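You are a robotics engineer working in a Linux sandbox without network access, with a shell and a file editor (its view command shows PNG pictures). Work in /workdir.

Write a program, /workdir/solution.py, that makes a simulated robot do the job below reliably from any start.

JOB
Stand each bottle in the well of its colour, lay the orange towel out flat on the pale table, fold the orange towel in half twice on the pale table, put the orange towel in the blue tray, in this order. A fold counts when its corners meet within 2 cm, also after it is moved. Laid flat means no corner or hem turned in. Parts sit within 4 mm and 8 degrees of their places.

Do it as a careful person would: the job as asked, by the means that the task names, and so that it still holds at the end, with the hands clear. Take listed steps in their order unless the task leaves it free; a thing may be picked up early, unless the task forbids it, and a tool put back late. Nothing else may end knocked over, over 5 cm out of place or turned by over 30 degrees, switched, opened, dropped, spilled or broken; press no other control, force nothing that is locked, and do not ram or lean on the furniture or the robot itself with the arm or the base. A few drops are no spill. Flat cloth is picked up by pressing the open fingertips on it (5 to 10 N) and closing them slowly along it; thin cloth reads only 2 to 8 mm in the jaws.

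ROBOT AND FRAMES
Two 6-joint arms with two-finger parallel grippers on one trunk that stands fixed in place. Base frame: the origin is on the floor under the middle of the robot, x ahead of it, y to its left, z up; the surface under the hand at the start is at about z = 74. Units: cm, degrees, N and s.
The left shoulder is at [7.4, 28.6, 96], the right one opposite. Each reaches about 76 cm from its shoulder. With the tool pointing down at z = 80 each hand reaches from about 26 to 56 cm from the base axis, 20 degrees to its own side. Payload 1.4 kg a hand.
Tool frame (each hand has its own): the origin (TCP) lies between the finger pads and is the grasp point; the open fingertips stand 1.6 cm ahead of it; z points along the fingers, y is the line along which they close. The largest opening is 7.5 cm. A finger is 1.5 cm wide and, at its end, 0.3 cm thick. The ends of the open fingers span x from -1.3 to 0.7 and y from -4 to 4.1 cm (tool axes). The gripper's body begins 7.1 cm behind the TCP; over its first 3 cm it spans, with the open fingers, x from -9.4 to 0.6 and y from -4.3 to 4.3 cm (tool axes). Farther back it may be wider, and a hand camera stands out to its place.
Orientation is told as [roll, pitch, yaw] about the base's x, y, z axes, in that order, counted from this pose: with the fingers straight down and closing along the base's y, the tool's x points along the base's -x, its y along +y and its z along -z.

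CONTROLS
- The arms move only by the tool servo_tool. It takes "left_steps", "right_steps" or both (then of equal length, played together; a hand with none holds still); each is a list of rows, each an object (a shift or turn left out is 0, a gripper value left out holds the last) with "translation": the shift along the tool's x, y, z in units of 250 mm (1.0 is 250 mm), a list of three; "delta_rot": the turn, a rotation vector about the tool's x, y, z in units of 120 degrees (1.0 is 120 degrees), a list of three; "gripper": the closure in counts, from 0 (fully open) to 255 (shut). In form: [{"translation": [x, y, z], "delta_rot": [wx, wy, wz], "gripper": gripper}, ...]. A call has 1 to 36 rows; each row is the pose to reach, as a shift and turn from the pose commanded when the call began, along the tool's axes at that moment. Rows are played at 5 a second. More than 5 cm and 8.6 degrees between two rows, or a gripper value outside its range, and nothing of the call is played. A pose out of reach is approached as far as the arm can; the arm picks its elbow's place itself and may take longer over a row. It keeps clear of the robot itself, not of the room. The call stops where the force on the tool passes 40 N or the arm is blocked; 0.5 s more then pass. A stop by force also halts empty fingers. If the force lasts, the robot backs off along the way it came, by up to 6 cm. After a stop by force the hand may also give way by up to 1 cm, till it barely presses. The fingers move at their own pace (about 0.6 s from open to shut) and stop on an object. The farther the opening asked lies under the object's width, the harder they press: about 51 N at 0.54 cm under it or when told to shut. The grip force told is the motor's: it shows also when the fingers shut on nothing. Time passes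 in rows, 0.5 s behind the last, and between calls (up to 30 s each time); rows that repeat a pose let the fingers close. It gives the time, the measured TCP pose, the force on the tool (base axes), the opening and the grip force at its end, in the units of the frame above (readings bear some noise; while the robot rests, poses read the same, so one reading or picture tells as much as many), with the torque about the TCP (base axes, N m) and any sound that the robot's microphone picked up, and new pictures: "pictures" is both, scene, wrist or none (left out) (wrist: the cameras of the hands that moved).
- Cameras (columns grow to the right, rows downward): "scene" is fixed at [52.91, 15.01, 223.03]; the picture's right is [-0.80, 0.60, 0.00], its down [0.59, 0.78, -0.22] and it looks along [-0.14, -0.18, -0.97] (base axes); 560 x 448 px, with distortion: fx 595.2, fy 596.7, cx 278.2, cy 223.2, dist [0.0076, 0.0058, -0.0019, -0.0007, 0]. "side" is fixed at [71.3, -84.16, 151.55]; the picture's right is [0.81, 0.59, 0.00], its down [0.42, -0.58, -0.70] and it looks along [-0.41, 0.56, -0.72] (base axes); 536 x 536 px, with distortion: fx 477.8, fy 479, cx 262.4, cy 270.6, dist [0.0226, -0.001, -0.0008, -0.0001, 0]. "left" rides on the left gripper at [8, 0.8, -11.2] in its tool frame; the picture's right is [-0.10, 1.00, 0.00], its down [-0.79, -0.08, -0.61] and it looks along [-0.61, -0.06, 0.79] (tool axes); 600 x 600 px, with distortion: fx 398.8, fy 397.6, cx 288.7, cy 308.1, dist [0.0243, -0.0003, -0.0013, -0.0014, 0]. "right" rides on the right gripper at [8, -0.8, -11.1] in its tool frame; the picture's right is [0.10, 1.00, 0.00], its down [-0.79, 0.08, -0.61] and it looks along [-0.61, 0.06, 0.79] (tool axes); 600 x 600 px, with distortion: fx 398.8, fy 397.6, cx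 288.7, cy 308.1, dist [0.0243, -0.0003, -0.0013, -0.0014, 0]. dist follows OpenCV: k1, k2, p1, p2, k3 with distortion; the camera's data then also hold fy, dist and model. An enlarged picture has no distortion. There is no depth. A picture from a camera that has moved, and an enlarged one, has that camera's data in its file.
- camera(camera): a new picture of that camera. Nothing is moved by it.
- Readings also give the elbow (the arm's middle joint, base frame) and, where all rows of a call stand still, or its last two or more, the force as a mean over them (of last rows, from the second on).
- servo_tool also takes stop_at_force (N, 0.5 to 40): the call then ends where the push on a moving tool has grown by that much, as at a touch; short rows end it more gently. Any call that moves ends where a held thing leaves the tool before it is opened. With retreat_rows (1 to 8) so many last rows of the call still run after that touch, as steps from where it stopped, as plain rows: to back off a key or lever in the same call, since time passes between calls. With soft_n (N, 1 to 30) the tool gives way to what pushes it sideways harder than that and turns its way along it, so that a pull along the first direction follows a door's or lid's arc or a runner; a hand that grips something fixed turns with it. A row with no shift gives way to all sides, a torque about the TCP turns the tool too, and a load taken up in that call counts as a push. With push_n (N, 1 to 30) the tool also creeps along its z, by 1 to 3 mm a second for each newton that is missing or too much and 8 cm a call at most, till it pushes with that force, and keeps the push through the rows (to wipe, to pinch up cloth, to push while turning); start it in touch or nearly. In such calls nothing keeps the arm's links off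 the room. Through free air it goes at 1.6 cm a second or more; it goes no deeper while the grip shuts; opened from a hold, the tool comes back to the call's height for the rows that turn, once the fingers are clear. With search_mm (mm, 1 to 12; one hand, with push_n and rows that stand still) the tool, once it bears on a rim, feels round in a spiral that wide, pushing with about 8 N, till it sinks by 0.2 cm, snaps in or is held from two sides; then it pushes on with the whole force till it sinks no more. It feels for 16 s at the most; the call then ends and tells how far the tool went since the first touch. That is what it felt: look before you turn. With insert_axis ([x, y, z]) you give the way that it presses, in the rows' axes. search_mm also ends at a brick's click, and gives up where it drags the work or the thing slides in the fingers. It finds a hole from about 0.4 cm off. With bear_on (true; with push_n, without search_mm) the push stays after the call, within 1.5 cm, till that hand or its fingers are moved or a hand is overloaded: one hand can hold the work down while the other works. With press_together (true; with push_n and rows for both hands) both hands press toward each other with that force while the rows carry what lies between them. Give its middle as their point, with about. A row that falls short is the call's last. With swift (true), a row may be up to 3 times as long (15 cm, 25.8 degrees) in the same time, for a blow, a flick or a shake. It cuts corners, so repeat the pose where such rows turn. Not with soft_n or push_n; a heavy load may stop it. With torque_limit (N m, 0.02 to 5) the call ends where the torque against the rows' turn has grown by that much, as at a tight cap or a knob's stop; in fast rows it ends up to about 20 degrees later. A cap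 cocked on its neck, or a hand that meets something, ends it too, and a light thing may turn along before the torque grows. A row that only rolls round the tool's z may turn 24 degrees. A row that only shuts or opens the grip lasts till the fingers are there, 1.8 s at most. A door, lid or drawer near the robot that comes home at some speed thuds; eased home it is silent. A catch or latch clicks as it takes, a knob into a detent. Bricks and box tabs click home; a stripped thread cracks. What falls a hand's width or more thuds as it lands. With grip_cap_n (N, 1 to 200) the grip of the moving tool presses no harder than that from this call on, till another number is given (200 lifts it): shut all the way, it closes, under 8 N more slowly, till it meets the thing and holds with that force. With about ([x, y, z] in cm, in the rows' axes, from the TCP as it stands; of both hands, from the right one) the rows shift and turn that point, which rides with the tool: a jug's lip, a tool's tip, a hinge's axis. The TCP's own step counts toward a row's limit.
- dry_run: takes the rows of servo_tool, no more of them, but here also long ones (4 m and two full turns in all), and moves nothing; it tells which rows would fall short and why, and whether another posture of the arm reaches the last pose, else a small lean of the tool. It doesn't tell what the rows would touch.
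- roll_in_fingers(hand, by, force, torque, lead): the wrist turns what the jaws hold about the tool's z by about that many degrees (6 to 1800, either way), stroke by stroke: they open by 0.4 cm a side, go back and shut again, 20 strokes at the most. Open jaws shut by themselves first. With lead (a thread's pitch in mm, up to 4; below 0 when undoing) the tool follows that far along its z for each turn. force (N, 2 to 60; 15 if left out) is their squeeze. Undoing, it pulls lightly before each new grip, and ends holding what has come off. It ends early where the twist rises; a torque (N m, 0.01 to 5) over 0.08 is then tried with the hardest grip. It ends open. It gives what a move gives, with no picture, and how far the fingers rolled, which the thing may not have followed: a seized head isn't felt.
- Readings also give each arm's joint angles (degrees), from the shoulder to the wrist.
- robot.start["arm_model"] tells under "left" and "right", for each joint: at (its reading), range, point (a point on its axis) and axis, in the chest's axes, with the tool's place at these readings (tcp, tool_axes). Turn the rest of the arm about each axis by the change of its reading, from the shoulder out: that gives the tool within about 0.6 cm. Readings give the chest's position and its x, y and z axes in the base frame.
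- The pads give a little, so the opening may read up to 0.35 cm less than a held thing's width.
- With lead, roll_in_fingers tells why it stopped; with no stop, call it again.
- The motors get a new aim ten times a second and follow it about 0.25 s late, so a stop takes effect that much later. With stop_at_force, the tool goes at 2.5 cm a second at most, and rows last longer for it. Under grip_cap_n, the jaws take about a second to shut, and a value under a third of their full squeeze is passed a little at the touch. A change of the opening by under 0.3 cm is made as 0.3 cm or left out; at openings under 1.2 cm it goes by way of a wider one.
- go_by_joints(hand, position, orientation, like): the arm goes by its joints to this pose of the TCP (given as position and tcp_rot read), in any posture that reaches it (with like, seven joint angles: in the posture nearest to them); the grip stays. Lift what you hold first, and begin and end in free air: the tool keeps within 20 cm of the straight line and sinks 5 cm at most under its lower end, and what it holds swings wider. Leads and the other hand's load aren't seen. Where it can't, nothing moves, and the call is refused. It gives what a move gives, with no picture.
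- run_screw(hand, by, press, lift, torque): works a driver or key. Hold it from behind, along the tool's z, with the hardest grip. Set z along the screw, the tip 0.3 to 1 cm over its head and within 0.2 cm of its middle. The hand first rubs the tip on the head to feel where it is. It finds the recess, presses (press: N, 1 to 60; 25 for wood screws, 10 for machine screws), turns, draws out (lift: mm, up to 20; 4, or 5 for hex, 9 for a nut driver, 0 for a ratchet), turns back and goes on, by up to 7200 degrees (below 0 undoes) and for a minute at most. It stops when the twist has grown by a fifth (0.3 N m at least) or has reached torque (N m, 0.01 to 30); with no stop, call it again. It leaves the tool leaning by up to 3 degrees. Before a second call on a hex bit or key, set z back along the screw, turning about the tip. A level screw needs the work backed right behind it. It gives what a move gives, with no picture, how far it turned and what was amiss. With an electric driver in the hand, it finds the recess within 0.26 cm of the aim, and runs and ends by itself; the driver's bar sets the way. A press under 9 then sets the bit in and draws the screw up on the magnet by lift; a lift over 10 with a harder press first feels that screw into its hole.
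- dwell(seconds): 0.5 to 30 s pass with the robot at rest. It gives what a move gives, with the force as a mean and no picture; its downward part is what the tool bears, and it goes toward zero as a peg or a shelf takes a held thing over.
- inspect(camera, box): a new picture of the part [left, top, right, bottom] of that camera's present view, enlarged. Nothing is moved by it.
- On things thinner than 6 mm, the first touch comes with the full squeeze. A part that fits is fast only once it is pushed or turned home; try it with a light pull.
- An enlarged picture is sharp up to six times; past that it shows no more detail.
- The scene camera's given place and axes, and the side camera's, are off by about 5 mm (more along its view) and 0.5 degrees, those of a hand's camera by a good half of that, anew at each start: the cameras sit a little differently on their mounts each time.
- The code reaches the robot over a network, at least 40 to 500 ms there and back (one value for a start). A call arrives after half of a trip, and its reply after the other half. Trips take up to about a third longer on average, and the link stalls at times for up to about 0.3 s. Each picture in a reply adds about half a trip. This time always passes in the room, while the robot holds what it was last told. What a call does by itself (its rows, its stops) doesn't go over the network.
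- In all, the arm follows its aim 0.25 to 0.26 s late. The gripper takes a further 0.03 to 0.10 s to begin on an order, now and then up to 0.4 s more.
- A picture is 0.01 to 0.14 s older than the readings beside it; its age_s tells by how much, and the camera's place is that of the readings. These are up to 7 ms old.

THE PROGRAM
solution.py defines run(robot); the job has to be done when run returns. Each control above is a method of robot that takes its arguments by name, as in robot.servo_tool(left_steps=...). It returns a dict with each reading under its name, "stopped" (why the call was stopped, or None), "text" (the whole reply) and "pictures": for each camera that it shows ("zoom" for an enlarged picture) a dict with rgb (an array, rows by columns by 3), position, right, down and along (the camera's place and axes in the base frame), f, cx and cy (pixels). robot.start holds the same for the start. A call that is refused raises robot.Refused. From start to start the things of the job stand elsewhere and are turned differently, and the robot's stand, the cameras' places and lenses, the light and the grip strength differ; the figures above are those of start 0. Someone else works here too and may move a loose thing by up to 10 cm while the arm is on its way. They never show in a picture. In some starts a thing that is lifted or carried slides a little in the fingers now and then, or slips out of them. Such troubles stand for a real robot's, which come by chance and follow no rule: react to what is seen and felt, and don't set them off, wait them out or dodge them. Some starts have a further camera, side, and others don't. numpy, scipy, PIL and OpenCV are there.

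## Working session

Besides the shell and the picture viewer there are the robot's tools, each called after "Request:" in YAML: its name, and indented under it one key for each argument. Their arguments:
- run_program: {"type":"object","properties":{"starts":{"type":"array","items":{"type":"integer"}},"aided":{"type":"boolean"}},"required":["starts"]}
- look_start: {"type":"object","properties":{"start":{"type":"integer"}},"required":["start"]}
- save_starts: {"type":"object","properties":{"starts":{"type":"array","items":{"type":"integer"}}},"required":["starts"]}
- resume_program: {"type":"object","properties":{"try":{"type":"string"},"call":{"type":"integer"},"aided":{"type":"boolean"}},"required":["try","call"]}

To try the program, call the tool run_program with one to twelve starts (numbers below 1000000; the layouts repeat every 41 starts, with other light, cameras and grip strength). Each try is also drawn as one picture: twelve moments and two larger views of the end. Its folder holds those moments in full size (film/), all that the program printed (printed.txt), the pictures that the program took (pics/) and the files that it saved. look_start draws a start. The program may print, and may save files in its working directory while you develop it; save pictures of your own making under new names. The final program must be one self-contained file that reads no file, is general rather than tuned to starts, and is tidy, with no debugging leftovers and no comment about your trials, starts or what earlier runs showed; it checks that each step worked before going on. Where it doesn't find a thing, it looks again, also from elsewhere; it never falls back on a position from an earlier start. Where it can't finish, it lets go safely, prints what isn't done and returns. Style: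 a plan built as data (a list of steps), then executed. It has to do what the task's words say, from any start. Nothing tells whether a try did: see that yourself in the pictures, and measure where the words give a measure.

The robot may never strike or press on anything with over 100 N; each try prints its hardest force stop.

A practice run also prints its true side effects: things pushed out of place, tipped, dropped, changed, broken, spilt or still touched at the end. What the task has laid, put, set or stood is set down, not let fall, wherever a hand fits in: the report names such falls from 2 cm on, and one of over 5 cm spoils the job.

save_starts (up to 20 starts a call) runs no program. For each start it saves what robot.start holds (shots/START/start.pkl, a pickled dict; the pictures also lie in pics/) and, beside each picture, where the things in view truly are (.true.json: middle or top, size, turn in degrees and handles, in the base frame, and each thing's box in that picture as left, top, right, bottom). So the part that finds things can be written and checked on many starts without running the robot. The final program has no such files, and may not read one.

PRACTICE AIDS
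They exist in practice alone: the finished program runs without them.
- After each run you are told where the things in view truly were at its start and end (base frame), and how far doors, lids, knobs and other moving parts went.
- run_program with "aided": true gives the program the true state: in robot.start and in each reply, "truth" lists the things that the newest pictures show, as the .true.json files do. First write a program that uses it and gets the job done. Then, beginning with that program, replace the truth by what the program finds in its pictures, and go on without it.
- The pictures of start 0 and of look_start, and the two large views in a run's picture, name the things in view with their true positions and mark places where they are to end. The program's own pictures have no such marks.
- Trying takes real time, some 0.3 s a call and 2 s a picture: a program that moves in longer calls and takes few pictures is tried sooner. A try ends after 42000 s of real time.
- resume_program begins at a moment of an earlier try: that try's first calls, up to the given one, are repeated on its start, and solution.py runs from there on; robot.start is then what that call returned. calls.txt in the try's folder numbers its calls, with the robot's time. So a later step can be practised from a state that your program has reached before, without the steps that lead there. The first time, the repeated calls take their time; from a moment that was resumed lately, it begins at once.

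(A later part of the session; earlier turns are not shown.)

```bash
cd /workdir && cat src/p4_see.py && cat src/dbg.py
```

```text
# ---------------------------------------------------------------- seeing rigid things

COLOURS = ("red", "purple", "yellow", "blue", "green")
# Hue, its tolerance and the least saturation, on logarithmic colour ratios.
HUES = {"red": (8, 20, 0.55), "purple": (-55, 25, 0.33), "yellow": (85, 13, 0.6),
        "blue": (-138, 26, 0.25), "green": (135, 22, 0.55), "orange": (49, 19, 0.52),
        "pale blue": (-157, 14, 0.22)}
TABLE = Grid((12, -85), (88, 64), 0.25)
BENCH = Grid((13, -12), (64, 64), 0.125)
DIRECTIONS = circle(1, count=36)[:, :2].T

BOTTLE_RADIUS, BOTTLE_HEIGHT = 1.45, 8.0
BOTTLE = np.vstack([circle(1.3), circle(1.42, 0.15), circle(1.42, 5.8), circle(0.83, 7.95)])
HOLDER_SIZE, BOARD_SIZE, TRAY_SIZE = np.array([[24.4, 5.6, 2.8], [26, 19, 0.9], [33, 24, 3.5]])
BOARD_Z = TABLE_Z + BOARD_SIZE[2]
WELLS = np.outer(np.arange(-2, 3), [4.8, 0, 0])
RING_RADIUS, WELL_DEPTH = 1.91, 2.3
TRAY = np.vstack([corner + circle(2.2, z) for corner in rectangle(*TRAY_SIZE[:2] - 4.4)
                  for z in (2.0, TRAY_SIZE[2])])

# The pose of the holder's top face, and the place on it of each colour's well.
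Holder = namedtuple("Holder", "pose wells")


def tint(view):
    return -np.diff(np.log(blurred(view.rgb, 0.7) * view.balance + 8), axis=-1) - [0.04, 0.08]


def coloured(view, colour, strength=1.0):
    hue, tolerance, least = HUES[colour]
    # Where strong light overexposes the towel, it pales and turns yellowish.
    tints, glare = tint(view), (view.rgb[..., 0] > 248) & (colour == "orange")
    return ((abs(wrapped(bearing(tints) - hue - 10 * glare)) < tolerance)
            & (norm(tints) > strength * least - 0.15 * glare))


def mask_from_above(view, mask, grid, z=TABLE_Z):
    return view.from_above(mask.astype(np.float32), grid, z) > 0.5


def broad_patches(view, colour):
    """Where a scene view shows more of a colour than a bottle has, with a margin."""
    broad = morph(mask_from_above(view, coloured(view, colour), TABLE), cv2.MORPH_ERODE, 9)
    return sample(morph(broad, cv2.MORPH_DILATE, 18), TABLE.pixel(view.table_points())) > 0.5


def wooden(view):
    tints = tint(view)
    return ((abs(bearing(tints) - 65) < 25) & (abs(norm(tints) - 0.33) < 0.2)
            & (view.rgb[..., 1] * view.balance[1] > 55) & ~coloured(view, "orange"))


def moved(pose, change):
    """A pose that is shifted along the base's axes and turned about its own."""
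    return Pose(pose.p + change[:3], pose.R @ turn_by(change[3:]))


def fit_outline(view, mask, shape, guess, spread, hidden=None):
    """The misfit and the pose at which a convex shape has the outline of the mask.

    spread tells how far each of the pose's six values may be from the guess.
    """
    outline = cv2.convexHull(np.argwhere(mask)[:, ::-1])[:, 0]
    seen = outline @ DIRECTIONS
    unseen = view.rgb.max(-1) == 0 if hidden is None else hidden | (view.rgb.max(-1) == 0)
    unseen[[0, -1]] = unseen[:, [0, -1]] = True
    cut_off = sample(morph(unseen, cv2.MORPH_DILATE, 3), outline[seen.argmax(0)]) > 0
    scale = norm(guess.p - view.pose.p) / view.K[0, 0]

    def misses(values):
        points = placed(moved(guess, values * spread), shape)
        over = (view.pixel(points) @ DIRECTIONS).max(0) - seen.max(0) - 0.3
        return np.where(cut_off, np.minimum(over, 0), over)

    values = least_squares(lambda v: np.r_[misses(v) / 1.5, v], np.zeros(6), loss="soft_l1",
                           max_nfev=25).x
    return scale * np.sqrt(np.mean(misses(values) ** 2)), moved(guess, values * spread)


def ring_masks(view, grid, z):
    """For each colour, its thin traces on a grid."""
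    masks = [mask_from_above(view, coloured(view, colour), grid, z) for colour in COLOURS]
    radius = round(0.45 / grid.step)
    return [mask & ~morph(morph(mask, cv2.MORPH_ERODE, radius), cv2.MORPH_DILATE, radius + 2)
            for mask in masks]


def find_holder(view):
    top = BOARD_Z + HOLDER_SIZE[2]
    off_ring = abs(norm(Grid.around([0, 0], 2.7, BENCH.step).points(0)) - RING_RADIUS)
    kernel = (off_ring < 0.25) / np.sum(off_ring < 0.25)
    rings = np.stack([cv2.filter2D(mask.astype(np.float32), -1, kernel)
                      for mask in ring_masks(view, BENCH, top)], -1)
    best = rings.max(-1)
    middles = BENCH.point(np.c_[np.unravel_index(np.argsort(-best, None)[:400], best.shape)], top)
    rows = middles[:, None, None] + WELLS @ turn_by(-np.arange(180)[:, None] * UP)
    scores = sample(best, BENCH.pixel(rows).reshape(len(middles), -1, 2)).reshape(-1, 5).sum(-1)
    if scores.max() < 1.0:
        raise Trouble("the bottle holder is not in sight")
    row = rows.reshape(-1, 5, 3)[scores.argmax()]
    order = linear_sum_assignment(-sample(rings, BENCH.pixel(row)))[1]
    wells = {COLOURS[k]: well for k, well in zip(order, WELLS)}
    return fit_holder(view, Holder(frame(row[2], bearing(row[4] - row[0])), wells))


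def fit_holder(view, holder):
    """The holder where this view shows its rings, which must be near where they are expected."""
    grid = Grid.around(holder.pose.p, 13.5, 0.06)
    spread = np.array([0.7, 0.7, 0.25, 1.0, 2.0, 2.0])
    traces = [grid.point(np.argwhere(mask)[::3], holder.pose.p[2])
              for mask in ring_masks(view, grid, holder.pose.p[2])]
    wells = np.repeat([holder.wells[colour] for colour in COLOURS], list(map(len, traces)), axis=0)
    rays = np.vstack(traces) - view.pose.p

    def off_ring(values):
        pose = moved(holder.pose, values * spread)
        eye, slopes = local(pose, view.pose.p), rays @ pose.R
        return norm(eye - slopes * eye[2] / slopes[:, 2:] - wells) - RING_RADIUS

    values = np.zeros(6)
    for band in (1.2, 0.6, 0.35):
        near = abs(off_ring(values)) < band
        if near.sum() < 250:
            raise Trouble("the bottle holder is not where it was")
        weights = near * 40 / norm(rays)
        values = least_squares(lambda v: np.r_[weights * off_ring(v), v], values).x
    if near.sum() < 0.75 * np.sum(abs(off_ring(values)) < 0.8):
        raise Trouble("the bottle holder is not where it was")
    dbg("holder fit", near.sum(), np.sum(abs(off_ring(values)) < 0.8), off_ring(values)[near].std(), values * spread)  #dbg
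    return holder._replace(pose=moved(holder.pose, values * spread))


def bottle_mask(view, colour, holder, region, barred=False):
    """What a view shows of a bottle within the hull of some points, without its well's ring."""
    mask = coloured(view, colour) & (hull_mask(view.rgb.shape, view.pixel(region)) > barred)
    well = holder.wells[colour]
    scale = view.K[0, 0] / norm(placed(holder.pose, well) - view.pose.p)
    marks = np.vstack([well + circle(2.7), well + rectangle(4, 5.6) - 2.5 * UP])
    mask &= (~hull_mask(mask.shape, view.pixel(placed(holder.pose, marks)))
             | morph(mask, cv2.MORPH_OPEN, int(np.ceil(0.33 * scale))))
    scale = view.K[0, 0] / norm(np.mean(region, axis=0) - view.pose.p)
    parts = patches(mask, 0.25 * scale ** 2)
    if not parts or parts[0].sum() < 2 * scale ** 2:
        raise Trouble(f"the {colour} bottle is not in sight")
    apart = cv2.distanceTransform((~parts[0]).astype(np.uint8), cv2.DIST_L2, 3) / scale
    return np.any([part for part in parts if apart[part].min() < 2.9], axis=0)


def lying_pose(spot, facing):
    return Pose(spot + BOTTLE_RADIUS * UP - BOTTLE_HEIGHT / 2 * heading(facing),
                turn_by(np.multiply.outer(facing, UP)) @ turn("y", 90))


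def stands(bottle):
    return bottle.R[2, 2] > 0.7


def refit_bottle(view, mask, guess, hidden=None):
    """Fit a resting bottle, which can only be shifted and turned on what bears it."""
    spread = np.array([3, 3, 0, 0 if stands(guess) else 30, 0, 0])
    return fit_outline(view, mask, BOTTLE, guess, spread, hidden)


def shows_seated(view, room, colour):
    """Whether a bottle's top shows over its well, if only palely where it glints."""
    top = placed(room.over_well(colour, -WELL_DEPTH), np.vstack([circle(1, 6.1), circle(0.6, 7.5)]))
    return sample(coloured(view, colour, 0.45), view.pixel(top)).mean() > 0.75


def find_bottle(view, room, colour):
    """The pose of a bottle: its origin is the middle of its bottom, and z points to its cap."""
    if shows_seated(view, room, colour):
        return room.over_well(colour, -WELL_DEPTH)
    region = placed(room.wall, rectangle(90, 100) + [0, -50.1, 2])
    mask = bottle_mask(view, colour, room.holder, region, broad_patches(view, "pale blue"))
    middle = np.argwhere(mask).mean(0)[::-1]
    foot = view.point(middle, BOARD_Z + 3.8)
    trace = view.point(np.argwhere(mask)[:, ::-1], TABLE_Z + BOTTLE_RADIUS)
    along = bearing(np.linalg.eigh(np.cov(trace.T))[1][:, 2])
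    foot, spot = (at_height(point, room.ground(point)) for point in (foot, trace.mean(0)))
    guesses = [frame(foot, 0), lying_pose(spot, along), lying_pose(spot, along + 180)]
    others = np.any([coloured(view, other) for other in COLOURS if other != colour], axis=0)
    fits = [refit_bottle(view, mask, guess, others) for guess in guesses]
    pose = min(fits, key=lambda fit: fit[0])[1]
    level = room.ground(placed(pose, 3 * UP)) + BOTTLE_RADIUS * (not stands(pose))
    misfit, pose = refit_bottle(view, mask, Pose(at_height(pose.p, level), pose.R), others)
    dbg("bottle", colour, [round(fit[0], 2) for fit in fits], pose.p, pose.R[:, 2])  #dbg
    if misfit > 0.65:
        raise Trouble(f"the {colour} bottle cannot be made out")
    return pose


def find_board(view, holder):
    """The pose of the board along which the holder lies, from its four faint edges."""
    grid = Grid.around(holder.pose.p, 38, 0.2)
    bare = morph(mask_from_above(view, wooden(view), grid, BOARD_Z), cv2.MORPH_ERODE, 3)
    shades = np.dstack([np.log(view.rgb.mean(2) + 8), 3 * tint(view)]).astype(np.float32)
    shades = blurred(view.from_above(shades, grid, BOARD_Z), 1.0)
    slopes = [bare[..., None] * np.clip(np.gradient(shades, axis=k), -0.03, 0.03) for k in (0, 1)]
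    cells = np.round(BOARD_SIZE[:2] / grid.step).astype(int)
    offsets = grid.points(0) - at_height(holder.pose.p, 0)
    candidates = []
    for yaw in bearing(holder.pose.R[:, 0]) + np.arange(-36, 37, 1.5):
        R = turn("z", yaw)
        pixels = grid.pixel(holder.pose.p + offsets @ R.T)
        score = -9.0 * (norm(offsets) > 20)
        for k, window in enumerate([(cells[1], 1), (1, cells[0])]):
            across = sample(R[0, k] * slopes[0] + R[1, k] * slopes[1], pixels)
            edge = np.sqrt(norm(cv2.blur(across, window)))
            score += np.roll(edge, cells[k] // 2, k) + np.roll(edge, -cells[k] // 2, k)
        middle = holder.pose.p + R @ offsets.reshape(-1, 3)[score.argmax()]
        candidates.append((score.max(), Pose(at_height(middle, TABLE_Z), R)))
    return max(candidates, key=lambda candidate: candidate[0])[1]


def find_wall(view):
    """A frame at the table's left end, where a wall stands; its y points into the wall."""
    wood = morph(mask_from_above(view, wooden(view), TABLE), cv2.MORPH_OPEN, 3)
    top = (patches(wood) or [wood])[0]
    rows = np.arange(30, 200, 5)
    ends = TABLE.point(np.c_[rows, top.shape[1] - top[rows, ::-1].argmax(1)])
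    lines = [frame(end, facing) for end in ends for facing in range(-4, 5)]

    def support(line):
        beyond = local(line, ends)[:, 1]
        return np.sum(abs(beyond) < 0.3) - 2 * np.sum(beyond > 1)

    return max(lines, key=support)


def find_tray(view, hidden):
    region = hull_mask(view.rgb.shape, view.pixel(TABLE.corners()))
    scale = view.K[0, 0] / (view.pose.p[2] - TABLE_Z)
    parts = patches(morph(coloured(view, "pale blue") & region, cv2.MORPH_OPEN, 2), 12 * scale ** 2)
    if not parts or parts[0].sum() < 80 * scale ** 2:
        raise Trouble("the blue tray is not in sight")
    # An arm or the towel may cut the tray's picture in pieces.
    middles = [np.argwhere(part).mean(0) / scale for part in parts]
    mask = np.any([part for part, at in zip(parts, middles) if norm(at - middles[0]) < 32], axis=0)
    trace = view.point(np.argwhere(mask)[:, ::-1], TABLE_Z + TRAY_SIZE[2])
    middle, _, yaw = cv2.minAreaRect(trace[:, :2].astype(np.float32))
    misfit, pose = min((fit_outline(view, mask, TRAY, frame(at_height(middle, TABLE_Z), facing),
                                    np.array([20, 20, 0, 0, 0, 60]), hidden | coloured(view, "orange"))
                        for facing in (0, yaw, yaw + 90)), key=lambda fit: fit[0])
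    dbg("tray", misfit, pose.p, bearing(pose.R[:, 0]))  #dbg
    if misfit > 0.8:
        raise Trouble("the blue tray cannot be made out")
    # The tray is only ever turned to the right, so this range of bearings keeps its two ends apart.
    return frame(pose.p, (bearing(pose.R[:, 0]) + 125) % 180 - 125)


def slab(pose, size, rounding=0.0, berth=0.0):
    return Box(shifted(pose, size[2] / 2 * UP), size / 2 - rounding, rounding, berth)


def tray_walls(tray):
    length, width, height = TRAY_SIZE
    return [slab(shifted(tray, tray.R @ [x * length / 2, y * width / 2, 0]),
                 np.array([abs(y) * length, abs(x) * width, height]) + 0.2)
            for x, y in ((1, 0), (-1, 0), (0, 1), (0, -1))]


class Room:
    """What is known of the things of the job."""

    def __init__(self):
        self.wall = self.board = self.tray = self.tray_home = self.holder = self.held = None
        self.bottles, self.tries, self.calibrated = {}, Counter(), False
        # Points of the towel, its outline and its top layer's, and how it was last handled.
        self.cloth, self.towel, self.top = np.zeros((0, 3)), None, None
        self.misses, self.laid, self.lead, self.layers = 0, None, "right", 1
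        # The corners under a fold that is yet to be measured, the far corners' places layer by
        # layer, and the widest gap between them.
        self.under, self.stack, self.gap = None, np.zeros((1, 2, 2)), np.inf

    def in_tray(self):
        """The share of the towel's outline that lies within the tray."""
        if not (self.towel and self.tray):
            return 0.0
        return np.all(abs(local(self.tray, self.towel.points))[:, :2] < TRAY_SIZE[:2] / 2, axis=1).mean()

    def off_towel(self, points):
        return np.min(norm(points[:, None] - self.cloth), axis=1, initial=99)

    def ground(self, point):
        on_board = np.all(abs(local(self.board, point))[..., :2] < BOARD_SIZE[:2] / 2 + 0.7, -1)
        return np.where(on_board, BOARD_Z, TABLE_Z)

    def over_well(self, colour, height, facing=0):
        pose, wells = self.holder
        return Pose(placed(pose, wells[colour] + height * UP), pose.R @ turn("z", facing))

    def seated(self, colour):
        bottle = self.bottles.get(colour)
        return bool(bottle and norm(bottle.p - self.over_well(colour, -WELL_DEPTH).p) < 0.7)

    def obstacles(self, but=()):
        berth = 1.2 * all(map(self.seated, COLOURS))
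        boxes = {colour: Box(Pose(placed(bottle, 4 * UP), bottle.R), 2.8 * UP, BOTTLE_RADIUS, berth)
                 for colour, bottle in self.bottles.items()}
        if self.wall:
            boxes["wall"] = slab(shifted(self.wall, [0, 5, -10]), np.array([200, 10, 200]))
        if self.holder:
            boxes["holder"] = slab(shifted(self.holder.pose, -HOLDER_SIZE[2] * UP), HOLDER_SIZE)
        if self.board:
            boxes["board"] = slab(self.board, BOARD_SIZE)
        if self.tray:
            boxes["tray"] = slab(self.tray, TRAY_SIZE, 0.5, 0.8)
        if "tray" not in but and self.in_tray() > 0.4:
            return self.obstacles([*but, "tray"]) + tray_walls(self.tray)
        return [box for name, box in boxes.items() if name not in but]



# ---- development only
import pickle, traceback, sys, time
np.set_printoptions(precision=2, suppress=True, linewidth=220)
_LOG = open('log.txt', 'w', buffering=1)
_S = dict(n=0, t=0, truth={}, views=0, last=None)
def _f(x): return round(float(x), 2) if isinstance(x, (float, np.floating)) else x
def dbg(*a): print('[%d %.0fs]' % (_S['n'], _S['t']), *map(_f, a), file=_LOG)
def dbg_move(rig, hand, goal, reply, options):
    arm = rig.arms[hand]
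    dbg('   mv', hand[0], 'tip', arm.tip, 'err', arm.read.p - goal.p, norm(turn_vector(goal.R.T @ arm.read.R)), 'F', arm.force, 'w', arm.opening, options or '', reply['stopped'] or '',
        [l for l in reply['text'].split('\n') if not l.startswith(('left_', 'right_', 'chest', 'time', 'left joints', 'right joints', 'stopped in'))] or '')
def dbg_view(rig, view, name):
    _S['views'] += 1
    view.id = _S['n']
    with open('views.pkl', 'ab') as f:
        pickle.dump(dict(n=_S['n'], name=name, jpg=cv2.imencode('.jpg', view.rgb, [1, 97, cv2.IMWRITE_JPEG_SAMPLING_FACTOR, cv2.IMWRITE_JPEG_SAMPLING_FACTOR_444])[1], K=view.K, pose=tuple(view.pose), balance=view.balance, truth=dict(_S['truth']),
                         tools={h: tuple(a.pose) for h, a in rig.arms.items()}, openings={h: a.opening for h, a in rig.arms.items()}), f)
def dbg_img(name, rgb): cv2.imwrite('d%03d_%s.jpg' % (_S['n'], name), np.ascontiguousarray(rgb[..., ::-1]))
def truth(name): return _S['truth'].get(name)
def _take_truth(reply):
    for t in reply.get('truth') or []: _S['truth'][t['name']] = t
_call = Rig.call
def _logged(self, control, **k):
    _S['n'] += 1
    reply = _call(self, control, **k)
    _S['t'] = reply.get('time', _S['t']); _S['last'] = reply
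    _take_truth(reply)
    return reply
Rig.call = _logged
def save_cal(rig):
    pickle.dump(dict(errors={h: a.errors for h, a in rig.arms.items()}, scene=tuple(rig.scene.pose), balance=rig.balance), open('cal.pkl', 'wb'))
def dbg_bottle(view, mask, pose, room):
    im = view.rgb.copy(); im[morph(mask, cv2.MORPH_GRADIENT, 1) & mask] = (0, 255, 255)
    cv2.polylines(im, [cv2.convexHull(np.round(view.pixel(placed(pose, BOTTLE))).astype(np.int32))], True, (255, 0, 255), 1)
    for w in WELLS: cv2.polylines(im, [np.round(np.clip(view.pixel(placed(room.holder.pose, w + circle(2.125))), -9000, 9000)).astype(np.int32)], True, (0, 0, 0), 1)
    dbg_img('b', im)

def _true_towel():
    t = truth('orange towel')
    if not t: return ''
    c = np.array(t['own_corners'])
    return ('TRUE', c.ravel(), 'top', t['top_z'], 'open', t['lies_open'], 'gaps03,12,01,23', np.array([norm((c[a] - c[b])[:2]) for a, b in ((0, 3), (1, 2), (0, 1), (2, 3))]))
def dbg_towel(room):
    s = fit_sheet(room.towel)
    dbg('TOWEL area', area_within(room.towel.points), 'at', s.pose.p[:2], bearing(s.pose.R[:, 0]), 'sides', s.sides, 'ragged', s.ragged, 'flaws', [round(c.flaw, 1).item() for c in find_corners(room.towel)])
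    dbg('     ', *_true_towel())
    if room.top is not None:
        H = fit_sheet(room.towel).pose; dbg('TOP', area_within(room.top.points) / area_within(room.towel.points), *(corner_reach(room.towel.points, H, 2.6) - corner_reach(room.top.points, H)), room.layers, room.gap)
PICS = False
def dbg_side(rig, r=24):
    if not PICS or _S.get('side') is False: return
    try:
        if 'side' not in _S: _S['side'] = rig.call('camera', camera='side')['pictures']['side']
        p = np.mean([rig.arms[h].tip for h in holding(rig) or HANDS], axis=0); p[2] = (p[2] + 74) / 2
        v = View.of(_S['side']); px = v.pixel(p + circle(r)); c = px.mean(0); s = max(np.ptp(px, axis=0).max() / 2, 45)
        c = np.clip(c, s, np.array(v.rgb.shape[1::-1]) - s)
        dbg_img('side', rig.call('inspect', camera='side', box=[int(c[0] - s), int(c[1] - s), int(c[0] + s), int(c[1] + s)])['pictures']['zoom']['rgb'])
        dbg('     ', *_true_towel())
    except Trouble: _S['side'] = False
def dbg_hold(rig, side=False):
    if not PICS: return
    for h in holding(rig): rig.hand_view(h)
    if side: dbg_side(rig, 18)
    else: dbg('     ', *_true_towel())
CAP = 900
class Capped(Exception): pass
def dbg_cap(more=0):
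    if _S['t'] > CAP + more: raise Capped
_run, _calibrate = run, calibrate
def calibrate(rig, room): _calibrate(rig, room); save_cal(rig)
def run(robot):
    _take_truth(robot.start)
    try: _run(robot)
    except Capped: print('capped')
def dbg_lowest(view, mask, ray):
    im = view.rgb.copy(); im[morph(mask, cv2.MORPH_GRADIENT, 1) & mask] = (0, 255, 255)
    cv2.circle(im, tuple(int(v) for v in view.pixel(view.pose.p + 20 * ray)), 9, (255, 0, 255), 2)
    dbg_img('low', im[::-1, ::-1])
```

```bash
cd /workdir && cat src/p5_bottles.py
```

```text
# ---------------------------------------------------------------- bottles

BOTTLE_SQUEEZE = 40
PAD = np.array([0.0, 0.0, 0.8])
YAWS = np.arange(0, 360, 15)

# The hand, the tool's pose in the bottle's frame, the jaws' opening and where the bottle goes.
Transfer = namedtuple("Transfer", "hand grip opening place")
Held = namedtuple("Held", "hand colour grip")


def joined(a, b):
    """Pose b, given in the frame of pose a, in the base frame."""
    return Pose(a.p + (a.R @ b.p[..., None])[..., 0], a.R @ b.R)


def inverted(pose):
    return Pose(-pose.p @ pose.R, pose.R.T)


def grip_at(height, R):
    return Pose(height * UP - R @ PAD, R)


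def aloft(pose):
    return Pose(at_height(pose.p, TRAVEL_Z + 2.5), pose.R)


def search_table(rig, room):
    """Find the wall and the towel; gives points that take in the bottles and their holder."""
    clear_view(rig, Grid((17, -15), (55, 55), 4).points(), room.obstacles())
    view, points = rig.look(TABLE.corners()), TABLE.points()
    room.wall = room.wall or find_wall(view)

    def where(mask):
        return points[morph(mask_from_above(view, mask, TABLE), cv2.MORPH_OPEN, 2)][::7]

    room.cloth = where(coloured(view, "orange") & broad_patches(view, "orange"))
    white = (norm(tint(view)) < 0.12) & (view.rgb[..., 1] * view.balance[1] > 100)
    things = where(np.any([coloured(view, colour) for colour in COLOURS] + [white], axis=0)
                   & ~broad_patches(view, "pale blue"))
    things = things[np.all((things[:, :2] > [16, -35]) & (things[:, :2] < 72), axis=1)
                    & (local(room.wall, things)[:, 1] < -0.8) & ~behind_arms(rig, things)]
    if not len(things):
        raise Trouble("the bottles are not in sight")
    return (things[:, None] + circle(5, count=8)).reshape(-1, 3)


def survey_bench(rig, room):
    """Find the holder, the board and the bottles in a scene view."""
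    raise_hands(rig, room.obstacles())
    if len(room.bottles) < len(COLOURS):
        extent = search_table(rig, room)
    else:
        extent = np.vstack([bottle.p + circle(11, count=8) for bottle in room.bottles.values()]
                           + [placed(room.holder.pose, rectangle(34, 16))])
    clear_view(rig, extent[extent[:, 0] > 16], room.obstacles())
    view = rig.look(extent)
    room.bottles = {}
    room.holder = find_holder(view)
    room.board = find_board(view, room.holder)
    for colour in COLOURS:
        if not room.held or colour != room.held.colour:
            with contextlib.suppress(Trouble):
                room.bottles[colour] = find_bottle(view, room, colour)


def reach_cost(rig, hand, poses, obstacles, opening):
    """The cost of coming down to these poses from above."""
    rise = aloft(poses).p - poses.p
    return sum(weight * awkwardness(rig, hand, shifted(poses, share * rise), obstacles, opening)
               for share, weight in ((0, 1), (0.35, 0.2), (1, 0.5)))


def plan_transfer(rig, room, colour, leans, spins, height, places, place_costs=0.0):
    """The cost of the easiest way to take a bottle to one of these places, and that way."""
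    obstacles, openings, plans = room.obstacles(but=[colour]), (5.0, 3.8), []
    for hand, lean in itertools.product(HANDS, leans):
        grips = grip_at(height, attitude(spins, lean))
        picks = joined(room.bottles[colour], grips)
        taking = np.array([reach_cost(rig, hand, picks, obstacles, opening) + 5 - opening
                           for opening in openings])
        if np.isinf(taking.min()):
            continue
        ends = joined(places, chosen(grips, 0))
        total = (taking[..., None] + reach_cost(rig, hand, ends, obstacles, 3.9) + place_costs
                 + (norm(inverse(hand, picks)[:, None] - inverse(hand, ends)) / 200) ** 2)
        wide, k, m = np.unravel_index(total.argmin(), total.shape)
        place = joined(chosen(ends, m), inverted(chosen(grips, k)))
        plans.append((total.min() + ((lean - np.median(leans)) / 25) ** 2 + 2 * (hand == "right"),
                      Transfer(hand, chosen(grips, k), openings[wide], place)))
    return min(plans, key=lambda plan: plan[0], default=(np.inf, None))


def colourless(view):
    """Where a view shows the dark fingers, deep shade or a label."""
    dark = (view.rgb * view.balance).max(-1) < 75
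    return morph(dark | (norm(tint(view)) < 0.17), cv2.MORPH_OPEN, 2)


def see_bottle(view, room, colour):
    """The misfit and the pose of a resting bottle in a hand camera's view."""
    guess = room.bottles[colour]
    region = np.vstack([circle(BOTTLE_RADIUS + 3, z) for z in (-2, BOTTLE_HEIGHT + 2)])
    mask = bottle_mask(view, colour, room.holder, placed(guess, region))
    others = [morph(coloured(view, other), cv2.MORPH_OPEN, 7) for other in COLOURS if other != colour]
    hidden = np.any([colourless(view) & ~mask] + others, axis=0)
    misfit, seen = refit_bottle(view, mask, guess, hidden)
    if misfit > 0.6:
        # Something of the same colour shows behind the bottle.
        misfit, seen = refit_bottle(view, patches(mask)[0], guess, hidden)
    dbg("before grip", colour, misfit, seen.p - guess.p); dbg_bottle(view, mask, seen, room)  #dbg
    return misfit, seen


def holds_bottle(rig, room):
    return bool(room.held) and 2.3 < rig.arms[room.held.hand].opening < 3.2


def fetch_bottle(rig, room, colour, transfer):
    """Pick a bottle up and bring it high over its place."""
    hand, bottle = transfer.hand, room.bottles[colour]
    make_way(rig, opposite(hand), room.obstacles())
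    pick = joined(bottle, transfer.grip)
    approach(rig, {hand: aloft(pick)}, room.obstacles(), opening=transfer.opening)
    if not rig.arms[hand].camera.shows(local(aloft(pick), placed(bottle, BOTTLE)), 25).all():
        rig.go(hand, shifted(pick, (5.5 if stands(bottle) else 3.5) * UP))
    misfit, seen = see_bottle(rig.hand_view(hand), room, colour)
    pick = joined(seen, transfer.grip)
    gap = clearance(hand, pick, room.obstacles(but=[colour]), transfer.opening)
    if misfit > 0.6 or norm(seen.p - bottle.p) > 3 or min(gap + 0.5, rig.arms[hand].slack(pick)) < 0:
        raise Trouble(f"the {colour} bottle is not where it was")
    descend(rig, hand, pick, 0.3)
    rig.set_jaws([hand], 0.0, rest=2, grip_cap_n=BOTTLE_SQUEEZE)
    if rig.arms[hand].opening > 2.9:
        rig.call("dwell", seconds=0.7)
    room.held = Held(hand, colour, joined(inverted(seen), rig.arms[hand].pose))
    if not holds_bottle(rig, room):
        raise Trouble(f"the {hand} hand missed the {colour} bottle")
    del room.bottles[colour]
    rig.go(hand, shifted(pick, 1.5 * UP), aloft(pick))
    approach(rig, {hand: aloft(joined(transfer.place, transfer.grip))}, room.obstacles())


def held_pose(rig, room):
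    if not holds_bottle(rig, room):
        raise Trouble(f"the {room.held.colour} bottle has left the {room.held.hand} hand")
    return joined(rig.arms[room.held.hand].pose, inverted(room.held.grip))


def lower_bottle(rig, room, place, up):
    """Lower the held bottle to the level of a place or to a touch; gives how far it stays above."""
    hand, arm = room.held.hand, rig.arms[room.held.hand]
    above = (held_pose(rig, room).p - place.p) @ up
    for level in np.linspace(above, -0.1, 2 + int(max(above, 0) / 1.6))[1:]:
        stopped = rig.move({hand: [shifted(arm.aim, (level - above) * up)]}, speed=3, loaded=True)
        above = (held_pose(rig, room).p - place.p) @ up
        dbg("lowered", level, local(place, held_pose(rig, room).p))  #dbg
        if above > level + (0.25 if arm.force[2] > 7 else 0.45):
            if not stopped:
                rig.move({hand: [shifted(arm.aim, (above - level - 0.1) * up)]}, loaded=True)
            break
    return above


def release_bottle(rig, room, place):
    hand, room.bottles[room.held.colour] = room.held.hand, place
    rig.set_jaws([hand], 3.9, grip_cap_n=200, loaded=True)
    room.held = None
    rig.move({hand: [shifted(rig.arms[hand].aim, z * UP) for z in (1.5, 4.5)]})
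    raise_hands(rig, room.obstacles(), [hand])


def set_bottle_down(rig, room, place):
    descend(rig, room.held.hand, shifted(joined(place, room.held.grip), 1.2 * UP), 0.5)
    lower_bottle(rig, room, shifted(place, -0.9 * UP), UP)
    release_bottle(rig, room, place)


def sight_well(rig, room):
    """Fit the holder in the hand's camera, from where the hand and its load do not hide the well."""
    hand, colour, _ = room.held
    view, start = rig.hand_view(hand), rig.arms[hand].aim
    shifts = combinations(*[(0, -3, 3, -6, 6, -9, 9)] * 2, (0, 5)).T
    ring = placed(room.over_well(colour, 0), circle(RING_RADIUS))
    load = np.vstack([placed(held_pose(rig, room), BOTTLE), rig.arms[hand].tip])
    rows = view.pixel(ring - shifts[:, None])[..., 1]
    seen = (view.shows(ring - shifts[:, None], 10) & (rows < view.pixel(load)[:, 1].min())).mean(1)
    if seen[0] < 0.6:
        poses = Pose(start.p + shifts, np.tile(start.R, (len(shifts), 1, 1)))
        cost = awkwardness(rig, hand, poses, room.obstacles(), 3.0) + norm(shifts) - 40 * seen
        rig.go(hand, chosen(poses, cost.argmin()))
        view = rig.hand_view(hand)
        rig.go(hand, start)
    room.holder = fit_holder(view, room.holder)


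def insert_bottle(rig, room, colour):
    """Take a standing bottle to its well, and see that it stands there."""
    over_well = partial(room.over_well, colour)
    cost, transfer = plan_transfer(rig, room, colour, range(-50, 51, 10), YAWS, 4.4,
                                   stacked([over_well(-WELL_DEPTH, yaw) for yaw in YAWS]))
    if np.isinf(cost):
        raise Trouble(f"no grip takes the {colour} bottle to its well")
    hand, arm = transfer.hand, rig.arms[transfer.hand]
    facing = bearing(transfer.place.R[:, 0] @ room.holder.pose.R)
    dbg("INSERT", colour, cost, hand, transfer.grip.R[:, 2], transfer.opening)  #dbg
    fetch_bottle(rig, room, colour, transfer)
    sight_well(rig, room)
    descend(rig, hand, joined(over_well(1.2, facing), room.held.grip), 0.5)
    with contextlib.suppress(Trouble):
        room.holder = fit_holder(rig.hand_view(hand), room.holder)
    rig.settle(hand, joined(over_well(0.6, facing), room.held.grip), 0.1)
    dbg("aligned", local(over_well(0), held_pose(rig, room).p))  #dbg
    seat, up = over_well(-WELL_DEPTH), room.holder.pose.R[:, 2]
    if lower_bottle(rig, room, seat, up) > 0.8:
        rig.move({hand: [arm.aim]}, rest=2, push_n=6, search_mm=6,
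                 insert_axis=(-up @ arm.aim.R).tolist())
        dbg("SEARCHED", local(over_well(0), held_pose(rig, room).p))  #dbg
    if local(seat, held_pose(rig, room).p)[2] > 0.8:
        raise Trouble(f"the {colour} bottle does not go into its well")
    release_bottle(rig, room, seat)
    if not shows_seated(rig.hand_view(hand), room, colour):
        survey_bench(rig, room)


def free_places(room, colour, near, upright):
    """Poses in which a bottle can be put down with room around it, and a cost for each."""
    radius = BOTTLE_RADIUS if upright else BOTTLE_HEIGHT / 2
    spots = Grid((23, -6), (52, 56), 3).points().reshape(-1, 3)
    grounds = room.ground(spots[:, None] + circle(radius + 1.2, count=12))
    spots = at_height(spots, grounds[:, 0])
    gap = np.min([box_distance(box, spots + 2 * UP) for box in room.obstacles(but=[colour, "board"])]
                 + [room.off_towel(spots)], axis=0)
    cost = 4 * np.clip(1 - (gap - radius) / 7, 0, 1) ** 2 + (norm(spots - near) / 40) ** 2
    fit = (np.ptp(grounds, axis=1) == 0) & (gap > radius + 1.5)
    spot, yaw = combinations(np.flatnonzero(fit), YAWS[::2]).astype(int)
    if upright:
        return Pose(spots[spot], turn_by(yaw[:, None] * UP)), cost[spot]
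    return lying_pose(spots[spot], yaw), cost[spot]


def park_bottle(rig, room):
    """Put the held bottle down on a free place."""
    (hand, colour, grip), now = room.held, held_pose(rig, room)
    places, costs = free_places(room, colour, now.p, stands(now))
    costs += reach_cost(rig, hand, joined(places, grip), room.obstacles(), 3.9)
    if np.isinf(costs.min()):
        raise Trouble(f"there is no place to put the {colour} bottle down")
    place = chosen(places, costs.argmin())
    approach(rig, {hand: aloft(joined(place, grip))}, room.obstacles())
    set_bottle_down(rig, room, place)


def part_bottles(rig, room, colour):
    """Open the fingers in the groove between a lying bottle and its neighbour."""
    middles = {name: placed(bottle, 3 * UP) for name, bottle in room.bottles.items()
               if not stands(bottle)}
    pair = sorted(middles, key=lambda name: norm(middles[name] - middles[colour]))[:2]
    groove = np.mean([middles[name] for name in pair], axis=0) + 1.05 * UP
    flip, lean = combinations((0, 180), range(-40, 41, 10))
    poses = tip_pose(groove, attitude(bearing(room.bottles[colour].R[:, 2]) + flip, lean))
    costs = {hand: awkwardness(rig, hand, poses, room.obstacles(but=pair), 3.0) + (lean / 25) ** 2
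             for hand in HANDS}
    hand = min(HANDS, key=lambda name: costs[name].min())
    if not 2 < norm(middles[pair[0]] - middles[pair[-1]]) < 4.8 or np.isinf(costs[hand].min()):
        raise Trouble(f"the {colour} bottle lies where no hand can take it")
    pose = chosen(poses, costs[hand].argmin())
    make_way(rig, opposite(hand), room.obstacles())
    approach(rig, {hand: aloft(pose)}, room.obstacles(), opening=0.0)
    descend(rig, hand, shifted(pose, 1.2 * UP), 0.2)
    pose = shifted(rig.arms[hand].aim, -1.2 * UP)
    rig.go(hand, pose, opening=[0, 0, 1.3, 1.7, 2.1, 2.5, 2.9], loaded=True)
    rig.hand_view(hand)  #dbg
    rig.go(hand, aloft(pose))
    survey_bench(rig, room)


def plan_righting(rig, room, colour):
    """How to stand a lying bottle on a free place, or else lay it where that can be done.

    In a tight spot, the hand may take it near either end, and tilt aside as far as the table lets it.
    """
    def best(leans, heights, tilts, places, costs):
        few = np.argsort(costs)[:900]
        return min((plan_transfer(rig, room, colour, sign * leans, np.add(spin, tilts), height,
                                  chosen(places, few), costs[few])
                    for sign, spin in ((1, 0), (-1, 180)) for height in heights), key=lambda plan: plan[0])

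    near = room.bottles[colour].p
    cost, transfer = best(np.arange(36, 61, 6), [4.4], [0], *free_places(room, colour, near, True))
    if cost < 12:
        return cost, transfer
    places, costs = free_places(room, colour, near, False)
    costs += 2 * np.min([reach_cost(rig, hand, joined(places, grip_at(4.4, R)),
                                    room.obstacles(but=[colour]), 5.0) + (hand == "right")
                         for hand in HANDS for R in (attitude(0, 54), attitude(180, -48))], axis=0)
    cost, transfer = best(np.arange(60, 121, 15), [3.0], [0], places, costs)
    if np.isfinite(cost):
        return cost, transfer
    return best(np.arange(36, 145, 6), [1.8, 4.4], [0, 16, -16], places, costs)


def seat_bottle(rig, room, colour):
    """Stand a bottle in its well, by way of other places if it lies."""
    for _ in range(4):
        if colour not in room.bottles:
            raise Trouble(f"the {colour} bottle is not in sight")
        if stands(room.bottles[colour]):
            insert_bottle(rig, room, colour)
            return
        cost, transfer = plan_righting(rig, room, colour)
        if np.isinf(cost):
            dbg("PART", colour)  #dbg
            part_bottles(rig, room, colour)
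        else:
            dbg("STAND", colour, cost, transfer.hand, transfer.grip.R[:, 2], transfer.opening, transfer.place.p, stands(transfer.place))  #dbg
            fetch_bottle(rig, room, colour, transfer)
            set_bottle_down(rig, room, transfer.place)


def all_seated(room):
    return all(map(room.seated, COLOURS))


def seat_next_bottle(rig, room):
    """A well by the wall comes first, then standing bottles, then those with few neighbours."""
    def rank(colour):
        bottle = room.bottles.get(colour)
        if not bottle:
            return 9
        if local(room.wall, room.over_well(colour, 0).p)[1] > -7.5:
            return -1
        return 0 if stands(bottle) else sum(norm(other.p - bottle.p) < 4.5
                                            for other in room.bottles.values())

    colour = min(itertools.filterfalse(room.seated, COLOURS),
                 key=lambda colour: (room.tries[colour] // 2, rank(colour)))
    room.tries[colour] += 1
    seat_bottle(rig, room, colour)
    if all_seated(room):
        survey_bench(rig, room)
```

```bash
cd /workdir && for s in 1 11 4 2; do echo "== $s"; grep -nE "STEP|TROUBLE|RESURVEY|IN TRAY|tray moved|fetch|layers" runs/080_start$s/log.txt | grep -v "stand each" | cut -c1-200 | tail -28; done
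```

```text
== 1
2:[0 0s] STEP calibrate the arms and the cameras 1
22:[21 25s] STEP find the bottles' holder 1
306:[248 372s] STEP find the towel and the tray 1
313:[251 375s] RESURVEY
315:[253 375s] STEP lay the towel out flat 1
401:[293 485s] RESURVEY
403:[295 485s] STEP lay the towel out flat 2
452:[313 531s] RESURVEY
454:[315 531s] STEP fold the towel in half 1
472:[323 551s] layers [0.36, 0.42] [array([ 4.27, -2.66,  0.8 ]), array([4.21, 2.74, 0.67])]
499:[333 571s] RESURVEY
501:[335 571s] STEP fold the towel in half again 1
519:[343 592s] layers [0.75, 0.83] [array([ 4.34, -2.65,  1.4 ]), array([4.44, 2.58, 1.23])]
546:[353 608s] RESURVEY
548:[355 608s] STEP bring the tray up to the towel 1
550:[355 608s] fetch 1.79
568:[367 636s] RESURVEY
570:[369 636s] tray moved None [-0.22 -0.61  0.  ] 1.23
571:[369 636s] STEP put the towel in the tray 1
589:[379 658s] layers [1.33, 1.36] [array([ 0.17, -0.11,  1.38]), array([0.06, 0.08, 1.62])]
614:[392 674s] RESURVEY
615:[394 674s] TROUBLE the bottle holder is not in sight 
624:[399 680s] STEP put the tray back 1
642:[411 703s] tray moved None [-0.82  0.09  0.  ] -1.95
== 11
2:[0 0s] STEP calibrate the arms and the cameras 1
22:[21 23s] STEP find the bottles' holder 1
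99:[79 99s] TROUBLE stopped in row 3 (left hand): the held thing left the tool; the commanded pose is now the measured one 
149:[118 152s] STEP find the towel and the tray 1
155:[121 156s] RESURVEY
157:[123 156s] STEP lay the towel out flat 1
243:[163 265s] RESURVEY
245:[165 265s] STEP lay the towel out flat 2
294:[183 311s] RESURVEY
296:[185 311s] STEP fold the towel in half 1
314:[193 329s] layers [0.61, 0.41] [array([ 4.11, -2.62,  0.82]), array([4.34, 2.41, 0.46])]
341:[203 348s] RESURVEY
343:[205 348s] STEP fold the towel in half again 1
361:[213 367s] layers [0.67, 0.52] [array([ 4.07, -2.54,  1.11]), array([4.27, 2.92, 1.56])]
388:[223 383s] RESURVEY
390:[225 383s] STEP bring the tray up to the towel 1
392:[225 383s] fetch 1.24
410:[237 410s] RESURVEY
412:[239 410s] tray moved None [-0.11 -1.01  0.  ] 0.84
413:[239 410s] STEP put the towel in the tray 1
431:[249 431s] layers [1.22, 1.36] [array([ 0.29, -0.14,  1.01]), array([ 0.14, -0.06,  1.62])]
456:[262 445s] RESURVEY
457:[264 445s] TROUBLE the bottle holder is not in sight 
466:[269 451s] STEP put the tray back 1
484:[281 473s] tray moved None [-1.26 -0.31  0.  ] -2.43
== 4
2:[0 0s] STEP calibrate the arms and the cameras 1
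21:[21 22s] STEP find the bottles' holder 1
148:[120 165s] TROUBLE no grip takes the blue bottle to its well 
207:[167 234s] STEP find the towel and the tray 1
214:[170 237s] RESURVEY
216:[172 237s] STEP lay the towel out flat 1
314:[220 353s] RESURVEY
316:[222 353s] STEP lay the towel out flat 2
365:[240 398s] RESURVEY
367:[242 398s] STEP fold the towel in half 1
385:[250 415s] layers [0.44, 0.39] [array([ 4.3 , -2.68,  0.87]), array([4.38, 2.66, 0.69])]
412:[260 434s] RESURVEY
414:[262 434s] STEP fold the towel in half again 1
432:[270 452s] layers [0.61, 0.53] [array([ 4.36, -2.76,  1.41]), array([4.46, 2.47, 1.16])]
459:[280 468s] RESURVEY
461:[282 468s] STEP bring the tray up to the towel 1
463:[282 468s] fetch 2.55
481:[294 493s] RESURVEY
483:[296 493s] tray moved None [-0.26 -1.21  0.  ] 0.61
484:[296 493s] STEP put the towel in the tray 1
502:[307 515s] layers [1.16, 0.92] [array([ 0.48, -0.2 ,  1.33]), array([-0.  ,  0.16,  1.36])]
527:[320 529s] RESURVEY
528:[322 529s] TROUBLE the bottle holder is not in sight 
537:[327 533s] STEP put the tray back 1
555:[339 555s] tray moved None [-0.66  0.96  0.  ] -1.27
== 2
840:[550 694s] STEP put the towel in the tray 1
842:[550 694s] TROUBLE the towel's corners are out of reach 
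851:[555 700s] RESURVEY
852:[557 700s] TROUBLE the bottle holder is not in sight 
862:[562 705s] TROUBLE the green bottle is not in sight 
865:[565 707s] TROUBLE the bottle holder is not in sight 
868:[568 708s] TROUBLE the bottle holder is not in sight 
871:[571 709s] TROUBLE the bottle holder is not in sight 
873:[571 709s] TROUBLE the green bottle is not in sight 
876:[574 711s] TROUBLE the bottle holder is not in sight 
879:[577 712s] TROUBLE the bottle holder is not in sight 
882:[580 713s] TROUBLE the bottle holder is not in sight 
883:[580 713s] STEP put the towel in the tray 2
885:[580 713s] TROUBLE the towel's corners are out of reach 
894:[585 718s] STEP put the towel in the tray 3
896:[585 718s] TROUBLE the towel's corners are out of reach 
905:[590 721s] STEP put the towel in the tray 4
907:[590 721s] TROUBLE the towel's corners are out of reach 
916:[595 725s] STEP put the towel in the tray 5
918:[595 725s] TROUBLE the towel's corners are out of reach 
927:[600 729s] STEP put the towel in the tray 6
929:[600 729s] TROUBLE the towel's corners are out of reach 
938:[605 733s] STEP put the towel in the tray 7
940:[605 733s] TROUBLE the towel's corners are out of reach 
949:[610 737s] STEP put the towel in the tray 8
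951:[610 737s] TROUBLE the towel's corners are out of reach 
960:[615 741s] STEP put the tray back 1
978:[627 762s] tray moved None [-0.33  0.69  0.  ] -2.06
```

```bash
cd /workdir && cat src/p1_base.py | sed -n 1,520p | grep -nE "^def |^class |^    def |^[A-Z_]+.* = " | cut -c1-170; cat dev/s2.py
```

```text
18:TABLE_Z = 74.0
19:UP = np.array([0.0, 0.0, 1.0])
20:HANDS = {"left": 1, "right": -1}
21:FINGERS_DOWN = np.diag([-1.0, 1.0, -1.0])
22:FULL_OPENING = 7.5
23:FINGERTIP = np.array([-0.1, 0.0, 1.6])
24:WRIST = np.array([-4.4, 0.0, -16.63])
25:UPPER_ARM, FOREARM, FOREARM_BEND, WRIST_LINK = 26.4, 25.224, 13.76, 7.4
26:JOINT_RANGE = np.array([[-140, 140], [-88, 118], [20, 175], [-88, 88], [-88, 88], [-118, 118]])
28:WRIST_OVER_ELBOW = 39.0
29:TRAVEL_Z = 88.0
31:Pose = namedtuple("Pose", "p R")
34:class Trouble(Exception):
40:def turn(axes, degrees):
44:def turn_by(vector):
49:def turn_vector(matrix):
53:def norm(v):
57:def unit(v):
61:def heading(degrees):
66:def bearing(v):
70:def wrapped(degrees):
74:def at_height(p, z):
79:def attitude(yaw, lean=0.0, side=0.0):
86:def yaw_of(R):
91:def combinations(*values):
95:def tip_pose(tip, R):
99:def frame(origin, facing):
103:def shifted(pose, by):
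107:def placed(pose, points):
111:def chosen(poses, index):
115:def stacked(poses):
119:def local(pose, points):
123:def circle(radius, z=0.0, count=24):
127:def rectangle(length, width):
133:def shoulder(hand):
137:def skeleton(hand, q):
142:    def link(length, degrees):
154:def forward(hand, q):
158:def inverse(hand, pose):
176:def joint_slack(q):
182:def joint_errors(q, errors):
193:USUAL_ERRORS = np.r_[np.zeros(6), 0, 0.45, 0.55, 0.13, np.zeros(6)]
194:ERROR_SPREAD = np.r_[1.2, 0.7, 0.9, 2, 2, 2, [0.25] * 4, [0.22] * 3, [0.25] * 3]
197:class Arm:
200:    def __init__(self, hand, reading):
209:    def take(self, reading):
215:    def truly(self, pose, errors=None):
219:    def joints_for(self, pose):
223:    def slack(self, pose):
226:    def command(self, pose):
233:    def camera_pose(self, read, errors):
239:    def pose(self):
243:    def aim(self):
247:    def tip(self):
250:    def between(self, a, b, fractions):
266:class Grid:
269:    def __init__(self, low, high, step):
274:    def around(cls, centre, radius, step):
277:    def point(self, cells, z=TABLE_Z):
280:    def points(self, z=TABLE_Z):
283:    def corners(self, z=TABLE_Z):
286:    def pixel(self, points):
290:class View:
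293:    def __init__(self, rgb, K, pose):
298:    def of(cls, picture):
307:    def pixel(self, points):
311:    def ray(self, pixels):
314:    def point(self, pixels, z):
318:    def table_points(self):
321:    def shows(self, points, border=0):
325:    def from_above(self, image, grid, z=TABLE_Z):
336:def sample(image, pixels):
343:def blurred(image, sigma):
347:def morph(mask, operation, radius):
352:def hull_mask(shape, pixels):
358:def patches(mask, least=1):
367:OUT_OF_REACH = "out of reach"
370:class Rig:
373:    def __init__(self, robot):
381:    def call(self, control, **arguments):
391:    def look(self, points):
407:    def look_around(self, centre, radius):
410:    def hand_view(self, hand):
417:    def commands(self, ways, speed):
443:    def steps(self, hand, poses, openings=None):
451:    def move(self, ways, speed=23.0, opening=None, rest=0, loaded=False, **options):
484:    def travel(self, ways, **options):
490:    def go(self, hand, *poses, **options):
493:    def settle(self, hand, goal, tolerance):
503:    def set_jaws(self, hands, opening, **options):
507:    def allows(self, hand, poses):
#!/usr/bin/env python3
# s2.py cols size run:first:last ... [-- names]
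import sys;sys.path.insert(0,'/workdir/dev')
from s import *
a=sys.argv[3:];names=a[a.index('--')+1:] if '--' in a else [];a=a[:a.index('--')] if '--' in a else a
I=[(r.split('start')[1]+':%d%s'%(n,k[0]),im) for r,f,l in (x.split(':') for x in a) for n,im,k in items(r,int(f),int(l),names)]
montage([i[1] for i in I],int(sys.argv[1]),'/workdir/viz/a.jpg',[i[0] for i in I],int(sys.argv[2]));print(len(I))
```

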